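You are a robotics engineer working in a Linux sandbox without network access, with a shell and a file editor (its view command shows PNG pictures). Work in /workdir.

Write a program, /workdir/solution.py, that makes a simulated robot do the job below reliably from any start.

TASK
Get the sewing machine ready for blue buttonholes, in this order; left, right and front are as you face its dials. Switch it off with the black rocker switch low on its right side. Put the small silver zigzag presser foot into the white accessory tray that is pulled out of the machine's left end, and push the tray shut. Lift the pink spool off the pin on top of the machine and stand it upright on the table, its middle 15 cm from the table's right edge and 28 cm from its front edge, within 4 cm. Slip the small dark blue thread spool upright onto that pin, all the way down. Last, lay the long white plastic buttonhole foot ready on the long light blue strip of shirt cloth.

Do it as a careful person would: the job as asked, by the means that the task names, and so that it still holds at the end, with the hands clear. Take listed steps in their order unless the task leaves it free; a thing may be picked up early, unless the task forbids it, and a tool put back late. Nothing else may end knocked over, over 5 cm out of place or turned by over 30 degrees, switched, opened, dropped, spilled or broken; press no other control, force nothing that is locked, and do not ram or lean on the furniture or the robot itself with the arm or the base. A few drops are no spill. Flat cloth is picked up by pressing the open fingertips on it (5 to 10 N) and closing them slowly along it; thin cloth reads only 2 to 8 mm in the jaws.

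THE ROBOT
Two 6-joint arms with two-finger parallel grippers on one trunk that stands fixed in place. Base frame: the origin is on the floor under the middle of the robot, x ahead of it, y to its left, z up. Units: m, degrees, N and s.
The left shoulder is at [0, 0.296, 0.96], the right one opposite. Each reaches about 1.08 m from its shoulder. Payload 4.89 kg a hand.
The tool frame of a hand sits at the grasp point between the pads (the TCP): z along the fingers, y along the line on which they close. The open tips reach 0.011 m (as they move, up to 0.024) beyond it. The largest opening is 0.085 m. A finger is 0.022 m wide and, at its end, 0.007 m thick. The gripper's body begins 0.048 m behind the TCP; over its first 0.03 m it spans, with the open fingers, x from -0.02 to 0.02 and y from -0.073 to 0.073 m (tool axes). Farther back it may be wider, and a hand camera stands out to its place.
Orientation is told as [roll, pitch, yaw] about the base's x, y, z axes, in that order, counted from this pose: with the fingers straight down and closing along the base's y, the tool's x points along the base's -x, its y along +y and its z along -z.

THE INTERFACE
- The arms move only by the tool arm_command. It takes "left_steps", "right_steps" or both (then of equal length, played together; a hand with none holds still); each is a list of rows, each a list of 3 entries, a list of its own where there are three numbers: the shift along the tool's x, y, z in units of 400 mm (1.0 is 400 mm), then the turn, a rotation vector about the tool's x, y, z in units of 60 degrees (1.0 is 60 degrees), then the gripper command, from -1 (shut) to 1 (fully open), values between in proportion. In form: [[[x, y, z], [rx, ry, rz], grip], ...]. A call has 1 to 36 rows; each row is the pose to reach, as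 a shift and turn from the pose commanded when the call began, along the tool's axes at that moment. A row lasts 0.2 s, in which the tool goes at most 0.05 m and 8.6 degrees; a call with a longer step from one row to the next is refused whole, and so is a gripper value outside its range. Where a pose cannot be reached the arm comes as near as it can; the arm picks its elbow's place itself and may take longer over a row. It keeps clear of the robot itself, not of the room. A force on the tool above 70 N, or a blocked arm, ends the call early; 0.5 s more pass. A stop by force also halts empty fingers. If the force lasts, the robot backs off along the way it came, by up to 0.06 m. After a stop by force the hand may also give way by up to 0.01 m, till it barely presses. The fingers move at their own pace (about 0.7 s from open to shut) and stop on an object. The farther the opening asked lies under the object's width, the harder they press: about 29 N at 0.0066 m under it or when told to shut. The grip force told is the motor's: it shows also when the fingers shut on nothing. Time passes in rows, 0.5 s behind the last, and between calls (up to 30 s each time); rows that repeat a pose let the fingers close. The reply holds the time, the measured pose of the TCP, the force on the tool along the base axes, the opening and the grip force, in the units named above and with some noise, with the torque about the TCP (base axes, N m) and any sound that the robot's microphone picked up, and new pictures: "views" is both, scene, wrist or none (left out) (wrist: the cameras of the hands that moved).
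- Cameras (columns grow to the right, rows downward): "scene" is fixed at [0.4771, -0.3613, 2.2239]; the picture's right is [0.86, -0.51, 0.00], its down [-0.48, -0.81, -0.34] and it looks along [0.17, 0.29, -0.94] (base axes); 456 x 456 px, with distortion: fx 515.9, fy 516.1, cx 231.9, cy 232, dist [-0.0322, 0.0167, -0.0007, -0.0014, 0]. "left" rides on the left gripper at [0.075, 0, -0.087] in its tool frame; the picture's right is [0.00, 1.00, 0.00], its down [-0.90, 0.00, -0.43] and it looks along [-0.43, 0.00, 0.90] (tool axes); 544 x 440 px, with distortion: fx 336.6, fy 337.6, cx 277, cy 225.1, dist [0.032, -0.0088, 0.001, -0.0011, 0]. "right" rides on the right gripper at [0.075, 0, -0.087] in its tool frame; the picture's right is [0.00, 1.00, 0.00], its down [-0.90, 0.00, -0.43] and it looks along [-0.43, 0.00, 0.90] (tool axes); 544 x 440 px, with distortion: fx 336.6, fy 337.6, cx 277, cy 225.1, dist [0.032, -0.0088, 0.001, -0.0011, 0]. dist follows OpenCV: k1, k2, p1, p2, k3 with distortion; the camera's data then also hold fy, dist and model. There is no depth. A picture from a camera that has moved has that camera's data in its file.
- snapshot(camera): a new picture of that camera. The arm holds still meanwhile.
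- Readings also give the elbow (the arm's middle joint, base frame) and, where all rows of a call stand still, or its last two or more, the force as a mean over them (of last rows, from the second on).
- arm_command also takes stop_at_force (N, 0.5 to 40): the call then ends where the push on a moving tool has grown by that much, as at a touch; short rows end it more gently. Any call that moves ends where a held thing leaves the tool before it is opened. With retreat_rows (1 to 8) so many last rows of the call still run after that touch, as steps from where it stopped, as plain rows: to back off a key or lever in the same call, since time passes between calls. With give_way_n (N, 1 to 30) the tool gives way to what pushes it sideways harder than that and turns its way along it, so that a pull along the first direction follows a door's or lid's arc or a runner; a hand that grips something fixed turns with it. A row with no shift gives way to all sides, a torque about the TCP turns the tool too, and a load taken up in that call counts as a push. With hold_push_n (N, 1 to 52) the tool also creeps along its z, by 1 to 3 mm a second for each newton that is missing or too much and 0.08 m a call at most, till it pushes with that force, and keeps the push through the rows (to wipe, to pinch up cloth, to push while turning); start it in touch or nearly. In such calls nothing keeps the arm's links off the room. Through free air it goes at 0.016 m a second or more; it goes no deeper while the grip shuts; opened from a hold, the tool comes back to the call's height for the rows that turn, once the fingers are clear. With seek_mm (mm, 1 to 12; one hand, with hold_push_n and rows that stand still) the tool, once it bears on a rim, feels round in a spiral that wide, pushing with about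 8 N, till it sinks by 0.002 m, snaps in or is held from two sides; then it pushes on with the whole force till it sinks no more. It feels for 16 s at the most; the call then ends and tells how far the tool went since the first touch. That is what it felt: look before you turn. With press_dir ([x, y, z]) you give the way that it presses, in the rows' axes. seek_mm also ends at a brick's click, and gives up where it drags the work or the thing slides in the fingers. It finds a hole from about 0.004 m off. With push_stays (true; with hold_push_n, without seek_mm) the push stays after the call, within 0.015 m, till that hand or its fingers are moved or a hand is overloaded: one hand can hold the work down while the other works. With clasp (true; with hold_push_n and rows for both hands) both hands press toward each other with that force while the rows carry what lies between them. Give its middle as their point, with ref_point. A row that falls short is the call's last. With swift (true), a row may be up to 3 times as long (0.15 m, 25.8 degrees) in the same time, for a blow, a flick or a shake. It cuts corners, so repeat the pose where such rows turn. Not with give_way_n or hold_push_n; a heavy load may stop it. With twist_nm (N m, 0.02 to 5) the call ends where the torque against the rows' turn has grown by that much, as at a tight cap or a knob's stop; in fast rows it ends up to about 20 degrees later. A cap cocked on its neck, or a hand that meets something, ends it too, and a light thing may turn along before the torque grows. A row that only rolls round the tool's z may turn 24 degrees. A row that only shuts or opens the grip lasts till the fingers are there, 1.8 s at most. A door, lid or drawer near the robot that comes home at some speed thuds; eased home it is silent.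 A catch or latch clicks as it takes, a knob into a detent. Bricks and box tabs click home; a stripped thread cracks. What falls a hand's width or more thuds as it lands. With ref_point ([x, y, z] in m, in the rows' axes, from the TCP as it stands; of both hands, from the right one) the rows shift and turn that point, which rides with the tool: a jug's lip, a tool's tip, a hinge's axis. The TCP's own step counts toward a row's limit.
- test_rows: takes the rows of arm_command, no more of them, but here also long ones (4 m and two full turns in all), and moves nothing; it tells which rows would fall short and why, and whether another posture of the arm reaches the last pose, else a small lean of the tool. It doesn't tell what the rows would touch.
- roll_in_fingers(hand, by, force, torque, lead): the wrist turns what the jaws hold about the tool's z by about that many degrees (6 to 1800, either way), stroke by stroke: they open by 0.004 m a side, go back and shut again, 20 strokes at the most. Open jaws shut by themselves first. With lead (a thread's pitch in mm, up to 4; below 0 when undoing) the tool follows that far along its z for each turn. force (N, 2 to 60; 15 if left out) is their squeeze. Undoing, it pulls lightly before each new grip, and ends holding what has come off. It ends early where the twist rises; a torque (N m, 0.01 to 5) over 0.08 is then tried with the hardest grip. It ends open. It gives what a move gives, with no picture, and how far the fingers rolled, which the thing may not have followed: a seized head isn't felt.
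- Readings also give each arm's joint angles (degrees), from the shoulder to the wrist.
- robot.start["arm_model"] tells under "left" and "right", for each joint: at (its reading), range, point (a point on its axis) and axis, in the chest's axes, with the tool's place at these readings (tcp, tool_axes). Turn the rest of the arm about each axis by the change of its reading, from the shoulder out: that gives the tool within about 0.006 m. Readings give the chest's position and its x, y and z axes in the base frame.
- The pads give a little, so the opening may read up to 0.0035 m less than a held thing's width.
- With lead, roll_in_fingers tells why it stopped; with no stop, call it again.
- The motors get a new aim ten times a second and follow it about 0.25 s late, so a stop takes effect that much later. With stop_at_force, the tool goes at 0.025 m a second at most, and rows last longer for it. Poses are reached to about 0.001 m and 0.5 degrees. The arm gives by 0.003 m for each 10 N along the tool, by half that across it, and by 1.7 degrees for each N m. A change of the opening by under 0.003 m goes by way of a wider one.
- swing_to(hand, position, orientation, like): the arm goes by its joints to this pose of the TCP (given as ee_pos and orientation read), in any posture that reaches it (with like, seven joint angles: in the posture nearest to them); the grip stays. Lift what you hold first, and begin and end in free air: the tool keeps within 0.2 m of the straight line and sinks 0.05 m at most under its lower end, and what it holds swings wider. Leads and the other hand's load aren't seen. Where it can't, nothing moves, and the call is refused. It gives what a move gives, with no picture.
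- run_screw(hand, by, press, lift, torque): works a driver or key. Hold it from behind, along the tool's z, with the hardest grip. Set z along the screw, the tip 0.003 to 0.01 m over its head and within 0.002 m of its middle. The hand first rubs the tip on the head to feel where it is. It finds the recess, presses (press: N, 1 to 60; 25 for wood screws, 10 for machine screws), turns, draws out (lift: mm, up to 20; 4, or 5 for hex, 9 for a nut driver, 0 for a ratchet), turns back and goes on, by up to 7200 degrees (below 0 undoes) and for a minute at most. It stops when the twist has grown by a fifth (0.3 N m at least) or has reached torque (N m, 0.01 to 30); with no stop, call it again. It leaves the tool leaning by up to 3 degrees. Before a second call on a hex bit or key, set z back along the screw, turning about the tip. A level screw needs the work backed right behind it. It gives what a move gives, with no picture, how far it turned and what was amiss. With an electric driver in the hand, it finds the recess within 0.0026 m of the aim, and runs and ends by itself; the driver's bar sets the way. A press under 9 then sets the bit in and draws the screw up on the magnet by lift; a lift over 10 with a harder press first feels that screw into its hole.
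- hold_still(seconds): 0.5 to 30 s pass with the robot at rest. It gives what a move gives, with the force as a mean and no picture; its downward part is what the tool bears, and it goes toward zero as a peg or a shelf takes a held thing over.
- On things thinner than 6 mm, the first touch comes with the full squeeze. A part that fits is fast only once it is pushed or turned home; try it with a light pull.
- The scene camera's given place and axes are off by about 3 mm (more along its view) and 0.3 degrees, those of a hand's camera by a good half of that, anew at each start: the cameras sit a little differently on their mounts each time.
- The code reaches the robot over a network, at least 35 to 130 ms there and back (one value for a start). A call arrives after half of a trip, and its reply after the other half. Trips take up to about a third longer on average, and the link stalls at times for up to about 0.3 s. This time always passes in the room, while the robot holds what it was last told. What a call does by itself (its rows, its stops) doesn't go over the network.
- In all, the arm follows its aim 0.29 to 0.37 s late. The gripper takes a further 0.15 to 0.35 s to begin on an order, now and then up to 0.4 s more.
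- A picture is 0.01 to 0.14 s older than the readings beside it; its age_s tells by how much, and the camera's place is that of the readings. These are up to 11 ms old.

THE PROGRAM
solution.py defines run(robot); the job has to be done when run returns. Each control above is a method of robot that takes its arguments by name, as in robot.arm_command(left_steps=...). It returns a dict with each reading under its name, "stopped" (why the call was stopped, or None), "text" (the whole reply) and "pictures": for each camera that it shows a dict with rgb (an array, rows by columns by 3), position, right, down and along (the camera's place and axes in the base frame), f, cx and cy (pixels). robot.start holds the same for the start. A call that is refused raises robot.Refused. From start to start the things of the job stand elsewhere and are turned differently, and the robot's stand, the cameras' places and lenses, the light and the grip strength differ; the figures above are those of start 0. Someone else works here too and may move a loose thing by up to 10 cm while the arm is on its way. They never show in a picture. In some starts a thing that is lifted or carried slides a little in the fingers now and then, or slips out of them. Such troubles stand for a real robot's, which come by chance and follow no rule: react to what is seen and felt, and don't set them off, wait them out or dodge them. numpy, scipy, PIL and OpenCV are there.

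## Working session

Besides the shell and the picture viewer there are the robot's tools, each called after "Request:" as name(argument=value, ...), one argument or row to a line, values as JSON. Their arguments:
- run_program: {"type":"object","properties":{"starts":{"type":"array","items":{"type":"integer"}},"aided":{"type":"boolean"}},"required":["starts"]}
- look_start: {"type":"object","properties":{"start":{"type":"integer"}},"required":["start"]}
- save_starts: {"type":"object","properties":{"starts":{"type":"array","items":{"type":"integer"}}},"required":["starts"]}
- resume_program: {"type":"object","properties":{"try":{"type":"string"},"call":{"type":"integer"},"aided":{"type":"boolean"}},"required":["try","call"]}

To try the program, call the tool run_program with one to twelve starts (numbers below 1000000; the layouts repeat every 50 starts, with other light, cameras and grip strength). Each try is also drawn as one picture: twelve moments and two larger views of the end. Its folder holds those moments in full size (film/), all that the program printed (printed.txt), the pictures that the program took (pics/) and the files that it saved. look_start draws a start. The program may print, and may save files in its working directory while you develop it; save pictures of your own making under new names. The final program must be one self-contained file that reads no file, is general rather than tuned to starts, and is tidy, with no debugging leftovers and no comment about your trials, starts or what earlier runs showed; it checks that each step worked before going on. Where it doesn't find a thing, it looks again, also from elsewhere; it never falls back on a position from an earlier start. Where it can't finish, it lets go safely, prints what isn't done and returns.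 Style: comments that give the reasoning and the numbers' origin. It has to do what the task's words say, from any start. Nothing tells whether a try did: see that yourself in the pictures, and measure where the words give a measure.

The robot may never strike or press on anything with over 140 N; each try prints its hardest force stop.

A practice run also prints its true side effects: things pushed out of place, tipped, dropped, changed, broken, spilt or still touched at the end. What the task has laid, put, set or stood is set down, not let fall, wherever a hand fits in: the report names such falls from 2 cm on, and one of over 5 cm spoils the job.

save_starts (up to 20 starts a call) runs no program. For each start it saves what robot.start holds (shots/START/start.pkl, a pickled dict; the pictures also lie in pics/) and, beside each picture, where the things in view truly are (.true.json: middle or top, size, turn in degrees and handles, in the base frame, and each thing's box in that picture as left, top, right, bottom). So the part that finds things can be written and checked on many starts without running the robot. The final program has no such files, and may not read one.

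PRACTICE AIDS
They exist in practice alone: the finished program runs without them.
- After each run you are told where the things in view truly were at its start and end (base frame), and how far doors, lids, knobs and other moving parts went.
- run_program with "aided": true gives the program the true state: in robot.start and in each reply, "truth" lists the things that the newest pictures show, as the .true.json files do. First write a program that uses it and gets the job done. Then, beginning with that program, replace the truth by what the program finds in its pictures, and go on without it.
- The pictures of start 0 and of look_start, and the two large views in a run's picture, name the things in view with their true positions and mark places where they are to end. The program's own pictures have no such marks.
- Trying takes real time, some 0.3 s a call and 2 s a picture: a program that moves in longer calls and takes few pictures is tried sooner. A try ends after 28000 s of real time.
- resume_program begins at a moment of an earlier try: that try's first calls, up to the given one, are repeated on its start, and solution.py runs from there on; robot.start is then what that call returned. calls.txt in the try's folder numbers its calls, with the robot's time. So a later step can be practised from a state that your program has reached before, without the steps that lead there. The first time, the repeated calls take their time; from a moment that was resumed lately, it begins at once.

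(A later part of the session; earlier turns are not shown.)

```bash
cd /workdir && sed -n 441,880p src/50_job.py
```

```text
            if gap < 0.002:
                return -1
            # Keep the elbow bent and the roll off its limit, so that there is room for corrections.
            angles = hand.arm.joints(grip.raised(0.07))
            return (1000 * min(gap, 0.01) + min(angles[2], 50) / 5 + min(175 - abs(angles[5]), 15) / 3
                    + 5 * (angles[4] < 90) + 4 * (hand is self.right) + (8 - abs(tilt - self.best_tilt)) / 2)

        option = best(list(itertools.product((self.right, self.left), range(-90, 91, 5), SPOOL_TILTS)), score, 0)
        if option is None:
            raise Trouble("the pin is out of reach")
        self.spool_hand, azimuth, self.spool_tilt = option
        return self.use(self.spool_hand), spool_grip(seat, azimuth, self.spool_tilt)

    def table_grips(self, hand, name, spool, tilt):
        """The free grips on a spool that stands on the table, each with a score."""
        grips = []
        for azimuth in range(-130, 131, 10):
            grip = spool_grip(spool, azimuth, tilt)
            gap = hand.gap([grip, grip.raised(0.05), before(grip)], SPOOL_OPENING, (name, "other arm"))
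            if gap > 0.003:   # a millimetre of room weighs as much as 20 degrees of joint travel
                grips.append((min(gap, 0.012) - 5e-5 * hand.effort(before(grip)), grip))
        return grips

    def shut_on_spool(self, hand, name, held, width=SPOOL_WIDTH):
        hand.open_to(0)
        if abs(hand.opening - width) > 0.005:
            raise Trouble(f"the fingers missed the {name}")
        hand.hold(name, held)
        self.room.things.pop(name, None)
        self.fallen.discard(name)

    def grip_spool(self, hand, name, spool, grip):
        """Come down round the spool and shut the fingers, if it is still there then."""
        hand.open_to(SPOOL_OPENING)
        hand.line(grip.raised(0.045))
        touched = hand.feel(grip, TOUCH, 0.005)
        there = None if touched else seek_flange(hand.picture(), spool, 0.005)
        if there is None:
            raise Trouble(f"the {name} is not between the fingers")
        hand.settle(grip.shifted((there.p - spool.p) * [1, 1, 0]), 0.0012)
        self.shut_on_spool(hand, name, grip.inverse() @ spool)

    def take_spool(self, hand, name, spool=None):
        """Lift a spool off the table."""
        spool = spool or self.find(hand, name)
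        for _ in range(TRIES):
            if lean(spool) > 45:
                spool = self.stand_up(name, spool)
                self.use(hand)
            grips = self.table_grips(hand, name, spool, self.spool_tilt)
            if not grips:
                spool = self.shift_spool(name, spool)
                self.use(hand)
                continue
            grip = max(grips, key=lambda option: option[0])[1]
            hand.open_to(WIDEST)
            hand.travel(before(grip))
            aimed, spool = spool, self.look_again(hand, name)
            if distance(spool.p, aimed.p) < 0.006 and lean(spool) < 45:
                break
        else:
            raise Trouble(f"the {name} is not where it was seen")
        self.grip_spool(hand, name, spool, grip.shifted(spool.p - aimed.p))
        hand.line(hand.aim.raised(LOW))

    def measure_held(self, hand):
        """See how the spool sits in the fingers now. Tells whether its axis could be made out as well as its top."""
        for again in (False, True):
            if again:
                hand.line(hand.aim.raised(0.012))   # another background
            picture = hand.picture()
            top = seek_held_flange(picture, hand.pose @ hand.held)
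            if top is not None:
                spool = fit_held_spool(picture, top, hand.holding)
                hand.hold(hand.holding, hand.pose.inverse() @ (spool or top))
                if spool is not None:
                    return True
        return False

    def check_blue_spool(self, hand):
        """Only a spool that is well held and can be measured goes to the pin; any other is stood and taken anew."""
        if not self.measure_held(hand) or sunk(hand) > 0.012:   # at 18 mm it hangs by its flange
            self.best_tilt = SPOOL_TILTS[1]   # flatter fingers show more of its thread
            raise Trouble("the blue spool has slid in the fingers")

    def room_at(self, place):
        return self.room.gap(spool_balls(level_pose(*place, 0)), NO_LOAD)

    def spare_places(self, near):
        """Places on the bare table between the cloth and the machine where the hand that serves the pin
        can take a spool. First come the roomy and near ones from which it would not roll off the table's end."""
        def merit(place):
            return min(self.room_at(place), 0.06) + 0.4 * min(self.room.table.local(place)[1], 0.2) - 0.1 * distance(place, near)

        places = self.room.table(grid(np.arange(0.17, 0.32, 0.035), np.arange(0.08, 0.45, 0.04), TABLE_Z)).reshape(-1, 3)
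        for place in sorted(places, key=merit, reverse=True):
            if len(self.table_grips(self.spool_hand, None, level_pose(*place, 0), self.spool_tilt)) > 2:
                yield place

    def standing_place(self, hand):
        """Where the held spool is to be stood, and the grip there. The pink goes to its own place if it can."""
        name, goal = hand.holding, self.room.table(PINK_PLACE)
        tilt = float(np.clip(180 - lean(hand.held), SPOOL_TILTS[0], FALLEN_TILTS[-1]))

        def merit(place):
            return min(0.045, self.room_at(place)) - 0.6 * distance(place, goal)

        # Of the 4 cm that the task allows, up to 2.4 serve to leave room round the other things.
        round_goal = sorted([goal] + [place for r in (0.008, 0.016, 0.024) for place in ring(goal, r)], key=merit, reverse=True)
        groups = [round_goal[:9], round_goal[9:]] if name == PINK else []
        for group in itertools.chain(groups, ([place] for place in self.spare_places(hand.pose.p))):
            options = [(score + 0.3 * merit(place), place, grip) for place in group if self.room_at(place) > 0.002
                       for score, grip in self.table_grips(hand, name, level_pose(*place, 0), tilt)]
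            if options:
                return max(options, key=lambda option: option[0])[1:]
        raise Trouble(f"there is no room to stand the {name}")

    def stand_spool(self, hand):
        """Stand the held spool on the table, and give its frame as it is seen afterwards."""
        name = hand.holding
        place, grip = self.standing_place(hand)
        if lean(hand.aim @ hand.held) > 45:
            hand.carry_high(grip.raised(HOVER))
        else:
            hand.carry_low([grip.raised(LOW + sunk(hand))])
        self.measure_held(hand)
        ends = (upright(hand, place, share) for share in (1, 0.7, 0.4, 0))
        end = next((end for end in ends if hand.gap([end, before(end)], SPOOL_OPENING) > 0.002), grip)
        hand.line(end.raised(0.012))
        if not hand.lower(end, 0.016):
            raise Trouble(f"the {name} did not meet the table")
        hand.let_go(SPOOL_OPENING)
        hand.line(before(hand.aim))
        hand.open_to(WIDEST)
        self.on_table.add(name)
        self.place(name, level_pose(*place, 0))
        return self.look_again(hand, name)

    def grip_from_above(self, name, spool, grips, width):
        """Take a spool with the hand and the grip that have most room. Gives the hand, or None if none is free."""
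        opening = width + SPOOL_PLAY

        def score(option):
            hand, (rank, grip) = option
            gap = hand.gap([grip, grip.backed(0.04), grip.backed(0.08)], opening, (name, "other arm"))
            return -1 if gap < 0.002 else 1 + min(gap, 0.008) - 0.0005 * rank - 1e-6 * hand.effort(grip)

        option = best(list(itertools.product((self.left, self.right), grips)), score, 0)
        if option is None:
            return None
        hand, grip = self.use(option[0]), option[1][1]
        hand.open_to(WIDEST)
        for far in (0.08, 0.13):
            hand.travel(grip.backed(far))
            picture = hand.picture()
            seen = fit_lying_spool(picture, spool, name) if lean(spool) > 45 else seek_flange(picture, spool, 0.005)
            if seen is not None:
                break
        shift = seen and (seen(SPOOL_MIDDLE) - spool(SPOOL_MIDDLE)) * [1, 1, 0]
        if seen is None or np.linalg.norm(shift) > 0.008 or abs(seen.R[:, 2] @ spool.R[:, 2]) < 0.97:
            raise Trouble(f"the {name} is not where it was seen")
        hand.open_to(opening)
        hand.line(grip.shifted(shift).backed(0.045))
        if hand.feel(grip.shifted(shift), TOUCH, 0.004):
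            raise Blocked(name, hand.under_tips())
        self.shut_on_spool(hand, name, grip.inverse() @ spool, width)
        return hand

    def label_up(self, name, spool):
        """A lying spool's frame with its z toward the end that bears the label, which is its top."""
        for end in sorted((spool, end_for_end(spool)), key=lambda end: end.R[0, 2]):   # the one facing the robot first
            for hand in (self.left, self.right) if end.R[1, 2] > 0 else (self.right, self.left):
                try:
                    picture = self.use(hand).look(end(ring(SPOOL_HEIGHT * UP, SPOOL_RADIUS)), 0.19, unit(end.R[:, 2] + UP))
                except Unreachable:
                    continue
                contrast = label_contrast(picture, end)
                if contrast is not None:   # the print reads 0.14 to 0.28, the bare end 0.08 at most
                    return end if contrast > 0.11 else end_for_end(end)
        return spool

    def stand_up(self, name, spool):
        """Stand a spool that has fallen over. The hand takes it slanted along its axis, the way it would
        take it if the table were a wall."""
        for _ in range(2):
            spool = self.label_up(name, spool)
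            # The fingertips stay 2 mm over the table, or pass over a foot that lies alongside.
            grips = [(rank + 4 * (up > 0.005), (spool @ spool_grip(BASE, 0, tilt)).raised(up))
                     for rank, tilt in enumerate(FALLEN_TILTS) for up in (0.0045, 0.011)]
            hand = self.grip_from_above(name, spool, grips, SPOOL_WIDTH)
            if hand is not None:
                hand.line(hand.aim.raised(LOW))
                return self.stand_spool(hand)
            spool = self.shift_spool(name, spool)
        raise Trouble(f"there is no room to stand the {name} up")

    def shift_spool(self, name, spool):
        """Take a spool from above, as it stands or lies, to where there is room round it."""
        if lean(spool) < 45:
            point, choices = spool.p + 0.04 * UP, [(range(0, 360, 20), SPOOL_WIDTH, [0])]
        else:   # across it, where need be off its middle, or else by its ends
            along = azimuth_of(spool.R[:, 2])
            point, choices = spool(SPOOL_MIDDLE), [((along, along + 180), SPOOL_WIDTH, [0, -0.015, 0.015]),
                                                   ((along - 90, along + 90), SPOOL_HEIGHT, [0, -0.006, 0.006])]
        for azimuths, width, offsets in choices:
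            grips = []
            for azimuth, off, tilt, cant in itertools.product(azimuths, offsets, (0, -15, 15, -35, 35, -55), (0, -12, 12)):
                grip = putting(vec(0, 0, 0.012), point + off * heading(azimuth), tool_axes(tilt, azimuth) @ turn("x", cant))
                grips.append(((abs(tilt) + abs(cant)) / 10 + 200 * abs(off), over_ground(grip, width, ground_under(spool))))
            hand = self.grip_from_above(name, spool, grips, width)
            if hand is not None:
                break
        else:
            raise Trouble(f"there is no room to take the {name}")
        hand.line(hand.aim.raised(LOW))
        self.lay_aside(hand)
        return self.find(hand, name)

    def lay_aside(self, hand):
        """Set a spool that is held from above down on a spare place; a lying one with its top toward the robot."""
        name, spool = hand.holding, hand.aim @ hand.held
        height, turned = (SPOOL_RADIUS, 180 - azimuth_of(spool.R[:, 2])) if lean(spool) > 45 else (SPOOL_HEIGHT / 2, 0)
        for place, off in ((place, off) for place in self.spare_places(spool.p) for off in (0, 45, -45, 90, -90, 180)):
            end = putting(hand.held(SPOOL_MIDDLE), place + height * UP, turn("z", turned + off) @ hand.aim.R)
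            if hand.gap([end, end.backed(0.08)], hand.opening + SPOOL_PLAY) > 0.005:
                break
        else:
            raise Trouble(f"there is no room to set the {name} down")
        hand.carry_low([end.raised(LOW)])
        hand.lower(end, 0.012)
        spool = hand.pose @ hand.held
        hand.let_go(hand.opening + SPOOL_PLAY)
        hand.line(hand.aim.backed(0.08))
        self.place(name, spool)

    def spool_on_pin(self, hand, grip):
        """The name and frame of the spool that shows on the pin, looking from above its grip."""
        hand.open_to(WIDEST)
        hand.travel(before(grip))
        for pose in (before(grip), before(grip).backed(0.03)):
            hand.line(pose)
            picture = hand.picture()
            spool = seek_flange(picture, self.room.machine.raised(PIN_SEAT_Z), 0.005)
            name = spool and spool_name(picture, spool)
            if name:
                self.room.pin_radius = SPOOL_RADIUS
                return name, spool
        self.room.pin_radius = PIN_RADIUS
        return None, None

    def take_off_machine(self, hand, name):
        """A spool that has got away may be on the machine's top. Take it from there to the table."""
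        machine = self.room.machine
        top = machine(grid(np.linspace(*TOP_X, 4), np.linspace(*TOP_Y, 8), PIN_SEAT_Z + SPOOL_RADIUS))
        for side in (0, -0.6) if name in self.fallen else ():
            spool = find_on_machine(hand.look(top, 0.28, machine.R @ unit(vec(-1, side, 1.2))), machine, name)
            if spool is not None:
                self.shift_spool(name, spool)
                break

    def grip_on_pin(self, hand, name, spool, grip):
        self.grip_spool(hand, name, spool, grip.shifted((spool.p - self.room.machine.p) * [1, 1, 0]))
        self.room.pin_radius = PIN_RADIUS

    def lift_on_pin(self, hand, end):
        """Draw the held spool slowly straight up."""
        if hand.feel(end, 10, 0.005):
            raise Trouble(f"the {hand.holding} sticks on the pin")

    def lower_on_pin(self, hand):
        for force in (4, 8):   # rubbing on the pin may end the first push early
            above = hand.pose(hand.held.p)[2] - PIN_SEAT_Z
            if above > 0.002:
                hand.feel(hand.aim.raised(-above - 0.007), force, 0.002)
        hand.let_go(SPOOL_OPENING)
        hand.line(before(hand.aim))

    def pin_ways(self, hand, over):
        """Ways for the held spool from the table to the pose over the pin. A spool that falls tips over and
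        rolls. So they lead straight up, far from the table's edges, and then close over the machine's top."""
        routes = []
        for x, y in itertools.product((-0.145, -0.18), (0.14, 0.17, 0.1, 0.06)):
            beside = 0.045 * unit(vec(x, y))
            routes.append([(x, y, TABLE_Z + LOW), (x, y, PIN_SEAT_Z + 0.012),
                           (*beside, PIN_SEAT_Z + 0.012), (*beside, PIN_SEAT_Z + OVER_PIN)])
        return self.free_ways(hand, routes, over)

    def stand_pink_spool(self):
        hand, grip = self.pin_grip()
        name, spool = self.spool_on_pin(hand, grip)
        if name == PINK:
            self.grip_on_pin(hand, PINK, spool, grip)
            over = hand.aim.raised(OVER_PIN)
            self.lift_on_pin(hand, over)
            self.measure_held(hand)
            if sunk(hand) > 0.005:   # it may not be off the pin yet
                self.lift_on_pin(hand, over.raised(sunk(hand)))
            for way in self.pin_ways(hand, hand.aim)[:1]:
                for pose in way[-2::-1]:
                    hand.line(pose)
            self.correct_pink_spool(self.stand_spool(hand))
        else:
            self.on_table.add(PINK)
            self.take_off_machine(hand, PINK)
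            self.correct_pink_spool()

    def correct_pink_spool(self, spool=None):
        """See that the pink spool stands on its place, and stand it there if it does not."""
        def placed():
            return lean(spool) < 45 and distance(spool.p, self.room.table(PINK_PLACE)) < 0.032

        hand = self.pin_grip()[0]
        spool = spool or self.find(hand, PINK)
        if lean(spool) > 45:
            spool = self.stand_up(PINK, spool)
        if PINK in self.fallen or not placed():
            self.take_spool(self.use(hand), PINK, spool)
            spool = self.stand_spool(hand)
        if not placed():
            raise Trouble("the pink spool does not stand on its place")

    def mount_blue_spool(self):
        hand, grip = self.pin_grip()
        name, spool = self.spool_on_pin(hand, grip)
        if name is None:
            self.take_off_machine(hand, BLUE)
            self.take_spool(self.use(hand), BLUE)
            self.carry_to_pin(hand, grip.raised(OVER_PIN))
            self.find_pin(hand)
        elif name == BLUE:   # it has slipped onto the pin or has stuck partway: seat it by hand
            self.grip_on_pin(hand, BLUE, spool, grip)
            self.lift_on_pin(hand, hand.aim.raised(0.02))
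        if hand.holding:
            self.lower_on_pin(hand)
            name, spool = self.spool_on_pin(hand, grip)
        if name != BLUE or spool.p[2] > PIN_SEAT_Z + 0.004:
            self.fallen.add(BLUE)
            raise Trouble("the blue spool is not all the way down on the pin")
        self.on_table.remove(BLUE)

    def carry_to_pin(self, hand, over):
        ways = self.pin_ways(hand, over)
        if not ways:
            return hand.carry_high(over)
        way = ways[hand.carry_low([way[0] for way in ways])]
        hand.line(way[1])
        self.check_blue_spool(hand)   # one that hangs lower than is thought would catch on the machine's edge
        for pose in way[1:]:
            hand.line(pose.raised(sunk(hand)))

    def find_pin(self, hand):
        """Get the held spool's hole over the pin's tip. It has only 1.4 mm of play, and the spool can shift in
        the fingers. So it is measured there before each try, and the last millimetres are found by touch."""
        length = PIN_TIP_Z - PIN_SEAT_Z
        for _ in range(3):
            self.check_blue_spool(hand)
            over = upright(hand, self.room.machine([0, 0, PIN_TIP_Z + 0.005]))
            if hand.gap([over, over.raised(-length)], ignore=("pin",)) < -0.005:
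                raise Trouble("the blue spool has turned too far in the fingers")
            hand.settle(over, 0.001)
            if hand.feel(over.raised(-0.017), TOUCH, 0.001):
                hand.seek_down()
            # It also sinks where it slides off the tip, but then it ends a flange's radius to the side.
            hole = hand.pose(hand.held.p)
            if hole[2] < PIN_TIP_Z - 0.007 and distance(hole, self.room.machine.p) < 0.009:
                return
            hand.line(hand.aim.raised(over.p[2] - hand.aim.p[2]))
        raise Trouble("the blue spool does not find the pin")

    # ----- when a step fails -----

    def rise(self, hand):
        """Take a hand that is among things up into free air."""
        if hand.gap_at(hand.angles, cruising=True) < TRAVEL_GAP:
            if not hand.holding and hand.grip == -1 and hand.opening > 0.002:
                hand.open_to(hand.opening + 0.008)
            hand.line(best([hand.aim.raised(up).backed(back) for up, back in ((0.07, 0), (0.05, 0.04), (0, 0.07), (0.03, 0))],
                           lambda pose: hand.gap([pose], ignore=("pin",))))

    def put_down(self, hand):
        name = hand.holding
        if name in BODY:   # back to where it lay
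            end = self.seen[name] @ hand.held.inverse()
            hand.travel(end.raised(HOVER))
            self.lay_foot(hand, end)
        elif hand.held.R[0, 2] > 0.3 and hand.held.R[2, 2] < 0:   # its top is toward the camera, as in spool_grip
            self.stand_spool(hand)
        else:
            self.lay_aside(hand)

    def back_off(self):
        for hand in (self.left, self.right):
            self.rise(hand)
            if hand.holding:
                self.put_down(hand)

    def attempt(self, step):
        """Carry out a step. Each try begins with free hands and a new look at how things stand."""
        self.room.things.pop(UNSEEN, None)
        for number in range(TRIES):
            try:
                if number:
                    self.back_off()
                return step()
            except Trouble as trouble:
                print(f"Trouble: {trouble}.")
                # What was only felt may have been the thing itself, so it counts only till a try fails otherwise.
                met = self.room.things.pop(UNSEEN, NO_LOAD)
                if isinstance(trouble, Blocked):
                    self.room.things[UNSEEN] = np.vstack([met, trouble.balls])
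                if isinstance(trouble, Slipped):   # the search for it begins under where it fell
                    self.seen[trouble.name] = level_pose(*trouble.place[:2], TABLE_Z, 0)
                    self.fallen.add(trouble.name)
                if number == TRIES - 1:
                    raise


def run(robot):
    job = Job(robot)
    steps = [(job.survey, "finding the machine and the table"),
             (job.switch_off, "switching the machine off"),
             (job.stow_zigzag_foot, "putting the zigzag foot into the tray"),
             (job.shut_tray, "shutting the tray"),
             (job.stand_pink_spool, "standing the pink spool on the table"),
             (job.mount_blue_spool, "slipping the blue spool onto the pin"),
             (job.lay_buttonhole_foot, "laying the buttonhole foot on the strip"),
             (job.correct_pink_spool, "seeing that the pink spool still stands on its place")]
    try:
        while steps:
            job.attempt(steps[0][0])
            steps.pop(0)
    except (Trouble, robot.Refused) as trouble:
        print(f"Stopped: {trouble}. Not done: {'; '.join(what for _, what in steps)}.")
    else:
        print("All steps are done.")
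    for move in (job.back_off, job.left.park, job.right.park):
        try:
            job.attempt(move)
        except (Trouble, robot.Refused) as trouble:
            print(f"A hand is not clear: {trouble}.")
```

```bash
cd /workdir && cat src/45_things.py && cat t55.py && cat mk.sh && cat rep.py
```

```text
# ---------------------------------------------------------------------------------------------
# Seeing the loose things on the table
# ---------------------------------------------------------------------------------------------
# A foot's frame lies on the table under its middle, with x along it toward its toes. Its parts are
# rectangles (x from, x to, y from, y to) in millimetres, measured on rectified pictures of it.

ZIGZAG, BUTTONHOLE, CLOTH = "zigzag foot", "buttonhole foot", "cloth"
BODY = {ZIGZAG: [(-15.5, 15.5, -8, 8)],
        BUTTONHOLE: [(-53.5, 53.5, 7, 10.4), (-53.5, 53.5, -10.4, -7),    # the rails
                     (-53.5, -21, -7, 7), (17, 53.5, -7, 7),              # between them, beside the window
                     (-72, -53.5, -8, 8),                                 # the button guide
                     (-31, -25, -14.5, -10), (-9, -4, -14.5, -10)]}       # two tabs on one rail
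CLOTH_SIZE = vec(0.24, 0.09)
MARGIN = 6   # mm of bare ground round a foot that count in the search for it
ZIGZAG_SIDES = np.vstack([edge((-0.0145, s * 0.008, 0.002), (0.0145, s * 0.008, 0.002), (0, -s, 0), 20) for s in (-1, 1)])
ZIGZAG_ENDS = np.vstack([edge((s * 0.0155, -0.007, 0.002), (s * 0.0155, 0.007, 0.002), (-s, 0, 0), 10) for s in (-1, 1)])
ZIGZAG_EDGES = np.vstack([ZIGZAG_SIDES, ZIGZAG_ENDS])


def foot_balls(foot, name):
    """Balls in the foot's corners and along its sides."""
    points = [(x, y, 3) for x0, x1, y0, y1 in BODY[name] for y in {min(y0 + 3, y1 - 3), max(y0 + 3, y1 - 3)}
              for x in np.linspace(x0 + 3, x1 - 3, math.ceil((x1 - x0) / 7))]
    return np.c_[foot(np.array(points) / 1000), np.full(len(points), 0.004)]


def thing_balls(name, frame):
    return foot_balls(frame, name) if name in BODY else spool_balls(frame)


def stencil(body):
    """A mask with one pixel a millimetre, indexed by x and y, with the thing's middle at its centre."""
    half = math.ceil(np.abs(body).max() + MARGIN) + 2
    x, y = np.ogrid[-half:half + 1, -half:half + 1]
    return np.clip(sum(np.clip(np.minimum(x - x0, x1 - x) + 0.5, 0, 1) * np.clip(np.minimum(y - y0, y1 - y) + 0.5, 0, 1)
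                       for x0, x1, y0, y1 in body), 0, 1).astype(np.float32)


def matches(feature, mask, margin, yaws, count):
    """Where a map is high under a mask and low in a margin round it: the best (x, y, yaw), in map
    pixels and degrees."""
    border = cv2.dilate(mask, disc(margin)) - mask
    kernel = mask / mask.sum() - border / border.sum()
    centre = (len(mask) // 2,) * 2
    scores = np.array([cv2.filter2D(feature, -1, cv2.warpAffine(kernel, cv2.getRotationMatrix2D(centre, yaw, 1), mask.shape),
                                    borderType=cv2.BORDER_CONSTANT) for yaw in yaws])
    best, found = scores.max(axis=0), []
    for _ in range(count):
        x, y = np.unravel_index(best.argmax(), best.shape)
        found.append((x, y, yaws[scores[:, x, y].argmax()]))
        cv2.circle(best, (int(y), int(x)), 3 * margin, -1, -1)
    return found


def toe_evidence(picture, foot):
    """How clearly the ground shows through the zigzag foot's needle slot (4.5 mm from its middle) and
    through the slit between its toes, if these lie toward the frame's x."""
    def colours(xs, ys):
        pixels = picture.pixels(foot(grid(xs, ys, 2) / 1000))
        return np.log([sample(picture.rgb[..., k], pixels).ravel() + 10 for k in range(3)]).T

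    def steel(xs, ys):
        return np.linalg.norm(colours(xs, ys) - ground, axis=1).mean()

    ground = np.median(colours(range(-14, 15, 2), (-12, 12)), axis=0)
    along, across = np.arange(7, 15, 0.5), np.arange(-2.5, 2.6, 0.5)
    return (max(steel([x - 3, x + 3], across) - steel([x], across) for x in (3.5, 4.5, 5.5))
            + max(steel(along, [y - 2.5, y + 2.5]) - steel(along, [y]) for y in (-0.7, 0, 0.7)))


class TableView:
    """The frames of the loose things that one picture shows on the table, by name, in `things`."""

    def __init__(self, picture, room, names):
        self.picture, self.room = picture, room
        self.colours = Colours(picture, room.machine)
        # Maps have one pixel a millimetre. They cover 0.6 by 0.65 m of the table, round where the camera looks.
        middle = room.table.local(picture.on_plane(picture.centre, TABLE_Z * UP))
        self.corner = room.table @ level_pose(*np.clip(middle[:2] - 0.35, 0, [0.15, 0.6]), TABLE_Z, 0)
        self.points = self.corner(grid(np.arange(600) / 1000, np.arange(650) / 1000))
        self.blank = np.zeros(self.points.shape[:2], np.uint8)   # 1 on what is already accounted for
        self.projections = {}
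        self.things = {name: spool for name, spool in self.find_upright_spools().items() if name in names}
        for name, find in ((PINK, lambda: self.find_lying_spool(PINK)), (BLUE, lambda: self.find_lying_spool(BLUE)),
                           (CLOTH, self.find_cloth), (BUTTONHOLE, self.find_buttonhole_foot), (ZIGZAG, self.find_zigzag_foot)):
            frame = find() if name in names and name not in self.things else None
            if frame is not None:
                self.things[name] = frame

    def map(self, channel, height):
        """The channel as it would look from straight above if all lay at this height; 0 where that is hidden."""
        picture = self.picture
        if height not in self.projections:
            points = self.points + height * UP
            in_sight = np.uint8(self.room.in_sight(picture.camera.p, points[2::5, 2::5]))
            self.projections[height] = np.float32(picture.pixels(points)), cv2.resize(in_sight, self.blank.shape[::-1])
        pixels, in_sight = self.projections[height]
        shown = cv2.remap(picture.free, pixels, None, cv2.INTER_NEAREST) & in_sight & ~self.blank
        fine = picture.focal[0] * 0.001 / (picture.camera.p[2] - TABLE_Z)
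        smooth = cv2.GaussianBlur(np.float32(channel), (0, 0), 0.45 * max(fine, 1))
        return cv2.remap(smooth, pixels, None, cv2.INTER_LINEAR) * shown

    def frame(self, x, y, yaw):
        return self.corner @ level_pose(x / 1000, y / 1000, 0, yaw)

    def mean(self, feature, frame, part):
        """The mean of a map over a rectangle of a thing's frame."""
        x0, x1, y0, y1 = part
        points = frame(grid(np.arange(x0, x1 + 0.1), np.arange(y0, y1 + 0.1)) / 1000)
        return nearest(feature, self.corner.local(points)[..., 1::-1] * 1000).mean()

    def covered(self, frame, body):
        x, y, _ = np.moveaxis(1000 * frame.local(self.points), -1, 0)
        return np.any([(x0 <= x) & (x <= x1) & (y0 <= y) & (y <= y1) for x0, x1, y0, y1 in body], axis=0)

    def search(self, feature, mask, yaws, count):
        """The frames where a map best matches a mask: first roughly, at half the size, then to the degree."""
        def halved(image, first=0):
            return cv2.GaussianBlur(image, (0, 0), 0.8)[first::2, first::2]

        half = len(mask) // 2 + 4
        for x, y, yaw in matches(halved(feature), halved(mask, half % 2), MARGIN // 2, yaws, count):
            patch = cv2.getRectSubPix(feature, (2 * half + 1,) * 2, (2.0 * y, 2.0 * x))
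            dx, dy, yaw = matches(patch, mask, MARGIN, np.arange(yaw - 10, yaw + 10.1), 1)[0]
            yield self.frame(2 * x + dx - half, 2 * y + dy - half, yaw)

    def find_upright_spools(self):
        """A white disc with a dark hole at the spool's height, and thread of one colour below it."""
        picture = self.picture
        white = self.map(self.colours.white, SPOOL_HEIGHT)
        radius = np.hypot(*np.ogrid[-22:23, -22:23]) / 1000
        spools = {}
        for x, y, _ in matches(white, np.float32((radius > HOLE_RADIUS) & (radius < SPOOL_RADIUS)), 5, [0], 4):
            spool = fit_flange(picture, self.frame(x, y, 0), [0.003, 0.003, 1e-5])
            if spool is not None:
                spools.setdefault(spool_name(picture, spool), spool)
                picture.hide(spool([rim(SPOOL_RADIUS + 0.002, z, range(0, 360, 30))[:, 0] for z in (0, SPOOL_HEIGHT)]))
        return spools

    def find_lying_spool(self, name):
        """A patch of the thread's colour that the spool's outline fits. The thread is 50 by 27 mm, but
        its shaded side may show no colour."""
        thread = cv2.morphologyEx(np.uint8(self.map(self.colours.thread[name], SPOOL_RADIUS) > 0.5), cv2.MORPH_OPEN, disc(4))
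        count, labels = cv2.connectedComponents(thread)
        for label in range(1, count):
            centre, size, angle = cv2.minAreaRect(np.float32(np.argwhere(labels == label)))
            if 35 < max(size) < 75 and 12 < min(size) < 45:
                spool = fit_lying_spool(self.picture, lying(self.frame(*centre, angle + 90 * (size[0] < size[1]))), name)
                if spool is not None:
                    return spool
        return None

    def find_cloth(self):
        """The box round the light blue, if it has the strip's size. The strip's sides wave by 1 cm."""
        cloth = cv2.morphologyEx(np.uint8(self.map(self.colours.cloth, 0.002) > 0.5), cv2.MORPH_OPEN, disc(4))
        _, labels, stats, _ = cv2.connectedComponentsWithStats(cloth)
        pieces = np.flatnonzero(stats[:, cv2.CC_STAT_AREA] > 2000)[1:]   # the foot may cut it in two
        if not len(pieces):
            return None
        centre, size, angle = cv2.minAreaRect(np.float32(np.argwhere(np.isin(labels, pieces))))
        if np.abs(vec(max(size), min(size)) / 1000 - CLOTH_SIZE).max() > 0.03:
            return None
        cloth = self.frame(*centre, angle + 90 * (size[0] < size[1]))
        around = cloth(grid(np.linspace(-0.13, 0.13, 14), np.linspace(-0.055, 0.055, 6)))
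        return cloth if self.picture.shows(around).mean() > 0.95 else None   # else there may be more of it

    def find_buttonhole_foot(self):
        white, light = self.map(self.colours.white, 0.004), self.map(self.colours.light, 0.004)
        for foot in self.search(white, stencil(BODY[BUTTONHOLE]), np.arange(0, 360, 6), 3):
            solid = min(self.mean(white, foot, part) for part in
                        ((-70, -55, -6, 6), (-50, -24, -8, 8), (20, 51, -8, 8), (-18, 14, 8, 9), (-18, 14, -9, -8)))
            # The lamp's glare on the wood can pass for white, but it is dimmer than the foot.
            bright = white * (light > 0.7 * self.mean(light, foot, (-50, -24, -8, 8)))
            beside = max(self.mean(bright, foot, part) for part in ((-50, 50, 15, 18), (0, 50, -18, -15), (-14, 10, -2, 2)))
            if solid > 0.55 and beside < 0.4:
                self.blank = cv2.dilate(np.uint8(self.covered(foot, BODY[BUTTONHOLE])), disc(3))
                return foot
        return None

    def find_zigzag_foot(self):
        """The steel mirrors the room, so it has no colour of its own. It shows as a busy patch on the
        smooth wood or cloth, and its straight sides tell it from the bobbin and the buttons."""
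        picture = self.picture
        smooth = cv2.GaussianBlur(np.log(picture.grey + 20), (0, 0), 1.0)
        slopes = np.gradient(smooth)[::-1]
        # The wood's grain slopes by 0.01 a pixel, the foot's edges by 0.04 to 0.2.
        white = self.map(self.colours.white, 0.002)
        busy = np.maximum(self.map(np.clip(np.hypot(*slopes) / 0.02 - 1, 0, 1), 0.002), white)
        busy = cv2.morphologyEx(busy, cv2.MORPH_CLOSE, disc(4))
        blur = 3000 * (picture.camera.p[2] - TABLE_Z) / picture.focal[0]   # an edge is busy for 3 pixels to each side

        def across_and_along(foot):
            at, along, normal = directions(picture.pixels(foot(ZIGZAG_EDGES)))
            slope = np.stack([sample(s, at) for s in slopes], axis=1)
            return np.abs(np.sum(slope * normal, axis=1)), np.abs(np.sum(slope * along, axis=1))

        def sharpness(foot):
            across, along = across_and_along(foot)
            return np.mean(np.sqrt(across) - np.sqrt(along))

        feet = []
        for foot in self.search(busy, stencil(BODY[ZIGZAG] + blur * vec(-1, 1, -1, 1)), np.arange(0, 180, 10), 10):
            x, y = 17.5 + blur, 10 + blur
            ends, sides = [(-x - 6, -x, -12, 12), (x, x + 6, -12, 12)], [(-13, 13, y, y + 3), (-13, 13, -y - 3, -y)]
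            beside = sorted(self.mean(busy, foot, part) for part in ends + sides)
            # It may have a neighbour on one side, but what goes on white past an end is the buttonhole foot.
            if (self.mean(busy, foot, (-15, 15, -7, 7)) < 0.6 or beside[2] > 0.4
                    or max(self.mean(white, foot, part) for part in ends) > 0.15
                    or not picture.shows(foot(1.3 * ZIGZAG_EDGES[:, 0])).all()):
                continue
            for step in (1, 0.5):
                foot = max((foot @ level_pose(step * dx / 1000, step * dy / 1000, 0, step * yaw) for dx, dy, yaw in
                            itertools.product(range(-2, 3), range(-1, 2), range(-6, 7, 3))), key=sharpness)
            across, along = across_and_along(foot)
            sharp = (across > 0.02) & (across > 2 * along)
            doubt = 0.12 * (max(self.mean(white, foot, part) for part in sides) > 0.15)   # it may be that foot's end
            if sharp[-len(ZIGZAG_ENDS):].mean() > 0.2:   # the shadow along the machine has sides, but no ends
                feet.append((sharp.mean() - doubt, foot))
        # The foot shows an edge along 0.7 to 0.95 of this outline, other things along 0.6 at most.
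        share, foot = max(feet, key=lambda option: option[0], default=(0, None))
        if share < 0.65:
            return None
        return max((foot, foot @ level_pose(0, 0, 0, 180)), key=lambda frame: toe_evidence(picture, frame))


from u import *
from mont import mont
S=load(); globals().update({k:v for k,v in vars(S).items() if not k.startswith('__') and k not in('cv2','np')})
ims=[]
for d,ns in (('runs/063_start217',(47,51,56,61,66,71,94,98)),('runs/063_start221',(48,51,55,61,66,71,86,89))):
    r=room(S,d); r.tray_out=.1
    for n in ns:
        p=pic(S,f'{d}/pics/{n:03d}_left.png'); f=TableView(p,r,{ZIGZAG,BUTTONHOLE,BLUE,CLOTH}).things.get(ZIGZAG)
        if f is None: print(d,n,None); ims.append(np.zeros((240,240,3),np.uint8)); continue
        a,b=toe_evidence(p,f),toe_evidence(p,f@level_pose(0,0,0,180))
        print(d[-3:],n,f.p[:2].round(4),round(f.yaw),round(a,2),round(b,2),'cam',f.local(p.camera.p).round(3))
        g=level_pose(*f.p,f.yaw%180); px=np.float32(p.pixels(g(grid(np.linspace(.02,-.02,240),np.linspace(.02,-.02,240),.002))))
        ims.append(cv2.remap(np.uint8(255*(p.rgb[...,::-1]/255)**.7),px,None,cv2.INTER_CUBIC))
mont(ims,8,'v/a.png',0.7)
Q='runs/063_start221/pics/'
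mont([cv2.imread(Q+f'{n}_left.png') for n in (191,196,201,207,233,239)],3,'v/b.png',0.7)
# usage: mk.sh exp.py [start]  -> solution.py for practice
cat src/[0-9]*.py > solution.py
python3 - "$2" >> solution.py <<'P'
import pickle,sys
if sys.argv[1]:
    s=pickle.load(open(f'/workdir/shots/{sys.argv[1]}/start.pkl','rb'))
    print('\nSTART0=',repr({k:s[k] for k in('arm_model','chest position')}))
P
cat spy.py $1 >> solution.py
def rep(f,a,b):
    f='/workdir/src/'+f if '/' not in f else f
    s=open(f).read(); assert s.count(a)==1,(f,a,s.count(a)); open(f,'w').write(s.replace(a,b))
```

```bash
cd /workdir && for s in 217 221; do echo == $s; cat runs/063_start$s/printed.txt; grep -c . runs/063_start$s/calls.txt; done; sed -n 150,215p runs/063_start221/calls.txt | cut -c1-200; cat e_none.py | head -60
```

```text
== 217
Trouble: the zigzag foot is not where it was seen.
All steps are done.
214
== 221
Trouble: the blue spool has turned too far in the fingers.
All steps are done.
248
150 264.8 s arm_command
151 266.1 s arm_command
152 268.6 s arm_command
153 268.7 s snapshot
154 269.8 s arm_command
155 271.4 s arm_command
156 272.5 s arm_command
157 276.1 s arm_command
158 278.4 s arm_command
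159 281.1 s arm_command
160 281.2 s snapshot
161 282.4 s arm_command
162 284.1 s arm_command
163 285.4 s arm_command
164 287.1 s arm_command
165 287.1 s snapshot
166 288.8 s arm_command
167 292.5 s arm_command
168 295.1 s arm_command
169 295.1 s snapshot
170 296.4 s arm_command
171 299.4 s arm_command
172 300.7 s arm_command
173 302.5 s arm_command
174 304.0 s arm_command
175 304.0 s snapshot
176 305.4 s test_rows
177 311.7 s arm_command
178 312.8 s arm_command
179 312.9 s snapshot
180 314.1 s arm_command
181 314.1 s snapshot
182 314.8 s test_rows
183 319.9 s arm_command
184 321.6 s arm_command
185 321.7 s snapshot
186 322.8 s test_rows
187 327.3 s arm_command
188 327.4 s snapshot
189 329.5 s arm_command
190 330.8 s arm_command
191 333.5 s arm_command
192 333.6 s snapshot
193 334.7 s arm_command
194 336.7 s arm_command
195 337.8 s arm_command
196 340.8 s arm_command
197 342.7 s arm_command
198 345.4 s arm_command
199 345.5 s snapshot
200 346.8 s arm_command
201 348.7 s arm_command
202 350.0 s arm_command
203 351.3 s arm_command
204 351.4 s snapshot
205 352.7 s arm_command
206 356.8 s arm_command
207 363.1 s arm_command
208 364.5 s arm_command
209 366.2 s arm_command
210 367.7 s arm_command
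211 368.0 s test_rows
212 369.1 s arm_command
213 370.2 s arm_command
214 370.3 s snapshot
215 370.7 s test_rows
```

```bash
cd /workdir && cat u.py && cat spy.py && cat e204.py && ls runs/063_start221 && ls runs/063_start221/pics | tr '\n' ' ' && cat runs/063_start221/pics/196_left.json && ls shots | tr '\n' ' '
```

```text
import json,cv2,glob,numpy as np,importlib.util,sys,os
def load(path=None):
    if path is None:
        os.system('cat /workdir/src/[0-9]*.py > /tmp/cur.py'); path='/tmp/cur.py'
    sp=importlib.util.spec_from_file_location('S',path); S=importlib.util.module_from_spec(sp); sp.loader.exec_module(S); return S
def data(f):
    d=json.load(open(f[:-4]+'.json')); d['rgb']=cv2.imread(f)[...,::-1]; return d
_M={}
def mount(S,d,side='right'):
    if (d,side) not in _M:
        _M[d,side]=None
        for f in sorted(glob.glob(f'{d}/pics/*_{side}.png'))[1:4]:
            m=S.find_mount_error(S.Picture(data(f)))
            if m is not None: _M[d,side]=m; break
    return _M[d,side]
def pic(S,f,opening=None):
    d=os.path.dirname(os.path.dirname(f)); side='left' if 'left' in os.path.basename(f) else 'right'
    p=S.Picture(data(f),mount(S,d,side)); S.hide_fingers(p,S.WIDEST if opening is None else opening); return p
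def room(S,d):
    fs=[f for f in sorted(glob.glob(f'{d}/pics/*.png')) if not os.path.basename(f).startswith('000')]
    r=S.Room(); r.machine=S.find_machine([pic(S,f) for f in fs[:2]])
    r.machine=S.fit_machine([pic(S,fs[2])],r.machine,[8,5,3,2]) or r.machine
    r.table=S.find_table([pic(S,f) for f in fs[3:5]],r.machine); r.tray_out=0
    return r
# ---- development only ----
import pickle,sys,time,traceback
LOG=[]
_print=print
def print(*a):
    t=' '.join(map(str,a))
    with open('spy.txt','a') as f: f.write(t+'\n')
    if not t.startswith(' '): _print(t[:200])
def _where():
    return '/'.join(f.name for f in traceback.extract_stack() if hasattr(Job,f.name) and f.name not in('attempt','__init__','note','use'))
class Spy:
    def __init__(s,robot):
        s.r=robot; s.start={**globals().get('START0',{}),**robot.start}; s.Refused=robot.Refused; s.T={}; s.take(robot.start); s.n=0; s.last={}; s.job=None
    def take(s,r):
        th=r.get('truth')
        if isinstance(th,dict): th=th['things']
        s.now=th
        for t in th or []:
            n=t['name']
            if n=='thread spool':
                s.T['spools']=[u for u in th if u['name']==n]; continue
            if n=='accessory tray' and 'top' in t: n='trayfloor'
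            s.T[n]=t
    def arm_command(s,**k):
        r=s.r.arm_command(**k); s.n+=1; h='left' if 'left_steps' in k else 'right'
        extra=[l for l in r['text'].split('\n') if not l.startswith(('left_','right_','time_s','chest'))]
        st=(r['stopped'] or ''); st='TOUCH' if 'as much as was asked' in st else st[:110]
        print(' ',s.n,r['time_s'],h[0],len(k[h+'_steps']),*[f'{a[:4]}={b}' for a,b in k.items() if 'steps' not in a and 'dir' not in a],r[h+'_ee_pos'],r[h+'_orientation'],'F',r[h+'_contact_force'],'w',r[h+'_opening'],st,*[l for l in extra if 'heard' in l or 'seek' in l or 'felt' in l or 'short' in l],_where().split('/')[-1])
        s.watch(r)
        s.last[h]={k:v for k,v in r.items() if k.startswith(h)}
        return r
    def watch(s,r):
        th=r.get('truth') or []
        if isinstance(th,dict): th=th['things']
        old=s.__dict__.setdefault('old',{})
        for n in ('zigzag presser foot','white buttonhole foot','shirt placket strip','thread spool'):
            now=[(t['centre'],t.get('tilt')) for t in th if t['name']==n and abs(t['centre'][2]-.799)>.001]
            for c,tl in now:
                far=min(np.linalg.norm(np.array(c)-r[h+'_ee_pos']) for h in('left','right') if h+'_ee_pos' in r)
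                if n in old and old[n] and len(old[n])>=len(now) and min(np.linalg.norm(np.array(c)-o[0]) for o in old[n])>.004 and far>.05: print('   ! MOVED',n,old[n],'->',c,tl)
            if len(now)>=len(old.get(n,[])): old[n]=now
    def test_rows(s,**k):
        r=s.r.test_rows(**k); s.n+=1
        if 'every row' not in r['text']: print(' ',s.n,'TEST',r['text'][:250])
        return r
    def snapshot(s,camera):
        r=s.r.snapshot(camera=camera); s.n+=1; s.take(r); j=s.job; tag=_where() or s.tag
        LOG.append(dict(n=s.n,camera=camera,tag=tag,truth=s.now,last=s.last.get(camera,{k:v for k,v in s.start.items() if k.startswith(camera)}),
             machine=j and j.room.machine and tuple(j.room.machine),table=j and j.room.table and tuple(j.room.table),tray_out=j and j.room.tray_out,on_table=j and set(j.on_table)))
        pickle.dump(LOG,open('log.pkl','wb'))
        print(' ',s.n,'snapshot',camera,tag)
        return r
    tag=''
def _r(v):
    if isinstance(v,Pose): return f'P{v.p.round(4).tolist()} yaw {v.yaw:.1f} lean {np.degrees(v.R[:2,2]).round(1).tolist()}'
    if isinstance(v,np.ndarray): return str(v.round(4).tolist())
    if isinstance(v,(tuple,list)): return '('+', '.join(_r(x) for x in v)+')'
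    if isinstance(v,dict): return '{'+', '.join(f'{k}: {_r(x)}' for k,x in v.items())+'}'
    return str(v)
def _trace(name):
    f=globals()[name]
    def g(*a,**k):
        t=time.process_time(); v=f(*a,**k); print('   =',name,_r(v),f'{time.process_time()-t:.1f}s'); return v
    globals()[name]=g
for _n in('find_mount_error','fit_machine','find_table','find_rocker','find_tray','bin_change','fit_held_spool','label_contrast'): _trace(_n)
NAMES={ZIGZAG:'zigzag presser foot',BUTTONHOLE:'white buttonhole foot',CLOTH:'shirt placket strip'}
ORACLE=set()
_note=Job.note
def note(self,picture):
    t0=time.process_time(); things=_note(self,picture); spy=self.left.robot; out=[]
    for name in self.on_table:
        ts=[t for t in spy.now or [] if t['name']==NAMES.get(name,'thread spool') and t['centre'][2]<.9]
        f=things.get(name)
        if name in ORACLE and ts and picture.shows(np.array(ts[0]['centre'])):
            things[name]=level_pose(*ts[0]['centre'][:2],TABLE_Z,ts[0]['yaw']-90); self.place(name,things[name])
        if f is None: out.append(f'{name[:4]} -'+('?' if ts else '')); continue
        if not ts: out.append(f'{name[:4]} {f.p[:2].round(4)} {f.yaw:.0f}'+' LYING'*(lean(f)>45)); continue
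        mid=f(SPOOL_MIDDLE) if name in THREAD_RADIUS else f.p
        t=min(ts,key=lambda t:distance(np.array(t['centre']),f.p))
        out.append(f"{name[:4]} {f.p[:2].round(3)} err {((mid-t['centre'])[:2]*1000).round(1)}"+(f" LYING {azimuth_of(f.R[:,2]):.0f} (tilt {t['tilt']})" if lean(f)>45 else f" tilt {t['tilt']}" if t.get('tilt') else '')+(f" {(f.yaw-t['yaw']+180)%180-90:.0f}" if name in BODY else ''))
    print('   = note',' | '.join(sorted(out)),f'{time.process_time()-t0:.1f}s')
    return things
Job.note=note
_init=Job.__init__
def init(self,robot): _init(self,robot); robot.job=self
Job.__init__=init
_run=run
def run(robot): _run(Spy(robot))

def run(robot):
    pics={c:robot.snapshot(camera=c)["pictures"][c] for c in ("left","right")}; robot=Spy(robot); robot.start["pictures"]=pics; job=Job(robot); room=job.room
    room.machine=level_pose(.8193,-.0254,0,0); room.table=level_pose(.3031,-.0987,0,0.09); room.tray_out=0; job.on_table={PINK,BLUE,CLOTH,BUTTONHOLE}; room.pin_radius=PIN_RADIUS
    job.place(CLOTH,level_pose(.382,.115,TABLE_Z,90)); job.place(PINK,level_pose(.604,.039,TABLE_Z,0)); job.place(BUTTONHOLE,level_pose(.611,.152,TABLE_Z,36)); job.seen[BLUE]=level_pose(.535,.048,TABLE_Z,0)
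    hand=job.right; hand.grip=-1.0; hand.mount_error=Pose(np.array([0.00010851953651529178, -0.000697512250153526, 0.002545342338172939]),np.array([[0.9999964707758061, 0.0014939688476311062, 0.0021969280859876175], [-0.0014971509335104957, 0.999997831646876, 0.0014474946041219473], [-0.0021947608104260666, -0.0014507786285237613, 0.9999965391271893]]))
    hand.hold(BLUE,spool_grip(BASE,0,52).inverse()); job.spool_hand,job.spool_tilt=hand,52
    first=[1]
    def step():
        if first:
            first.pop(); job.check_blue_spool(hand)
        job.mount_blue_spool()
    job.attempt(step); job.right.park()
calls.txt
film
film.png
pics
printed.txt
solution.py
000_left.json 000_left.png 000_right.json 000_right.png 000_scene.json 000_scene.png 003_left.json 003_left.png 007_right.json 007_right.png 013_right.json 013_right.png 016_right.json 016_right.png 021_right.json 021_right.png 026_right.json 026_right.png 035_right.json 035_right.png 043_left.json 043_left.png 048_left.json 048_left.png 051_left.json 051_left.png 055_left.json 055_left.png 061_left.json 061_left.png 066_left.json 066_left.png 071_left.json 071_left.png 076_left.json 076_left.png 081_left.json 081_left.png 086_left.json 086_left.png 089_left.json 089_left.png 118_left.json 118_left.png 131_left.json 131_left.png 136_left.json 136_left.png 141_left.json 141_left.png 146_left.json 146_left.png 154_left.json 154_left.png 161_left.json 161_left.png 165_left.json 165_left.png 167_left.json 167_left.png 172_left.json 172_left.png 175_left.json 175_left.png 179_left.json 179_left.png 183_left.json 183_left.png 191_left.json 191_left.png 196_left.json 196_left.png 201_left.json 201_left.png 207_left.json 207_left.png 212_left.json 212_left.png 214_left.json 214_left.png 218_left.json 218_left.png 221_left.json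 221_left.png 226_left.json 226_left.png 233_left.json 233_left.png 239_left.json 239_left.png 250_left.json 250_left.png 253_left.json 253_left.png 256_left.json 256_left.png 259_left.json 259_left.png 277_left.json 277_left.png 280_left.json 280_left.png 283_left.json 283_left.png {"position": [0.985, 0.0392, 1.2764], "right": [-0.4208, -0.9072, 0.0002], "down": [-0.7808, 0.3621, -0.5092], "along": [0.4618, -0.2145, -0.8607], "f": 336.6, "cx": 277.0, "cy": 225.1, "fy": 337.6, "dist": [0.032, -0.0088, 0.001, -0.0011, 0], "model": "radial", "age_s": 0.037}0 1 10 11 12 13 14 15 16 169 17 172 18 19 190 192 2 20 204 21 22 23 24 25 26 27 28 29 3 30 31 32 33 34 35 36 37 38 39 4 40 41 42 43 44 45 46 47 48 49 5 50 51 52 53 54 55 56 57 58 59 6 7 8 9 
```

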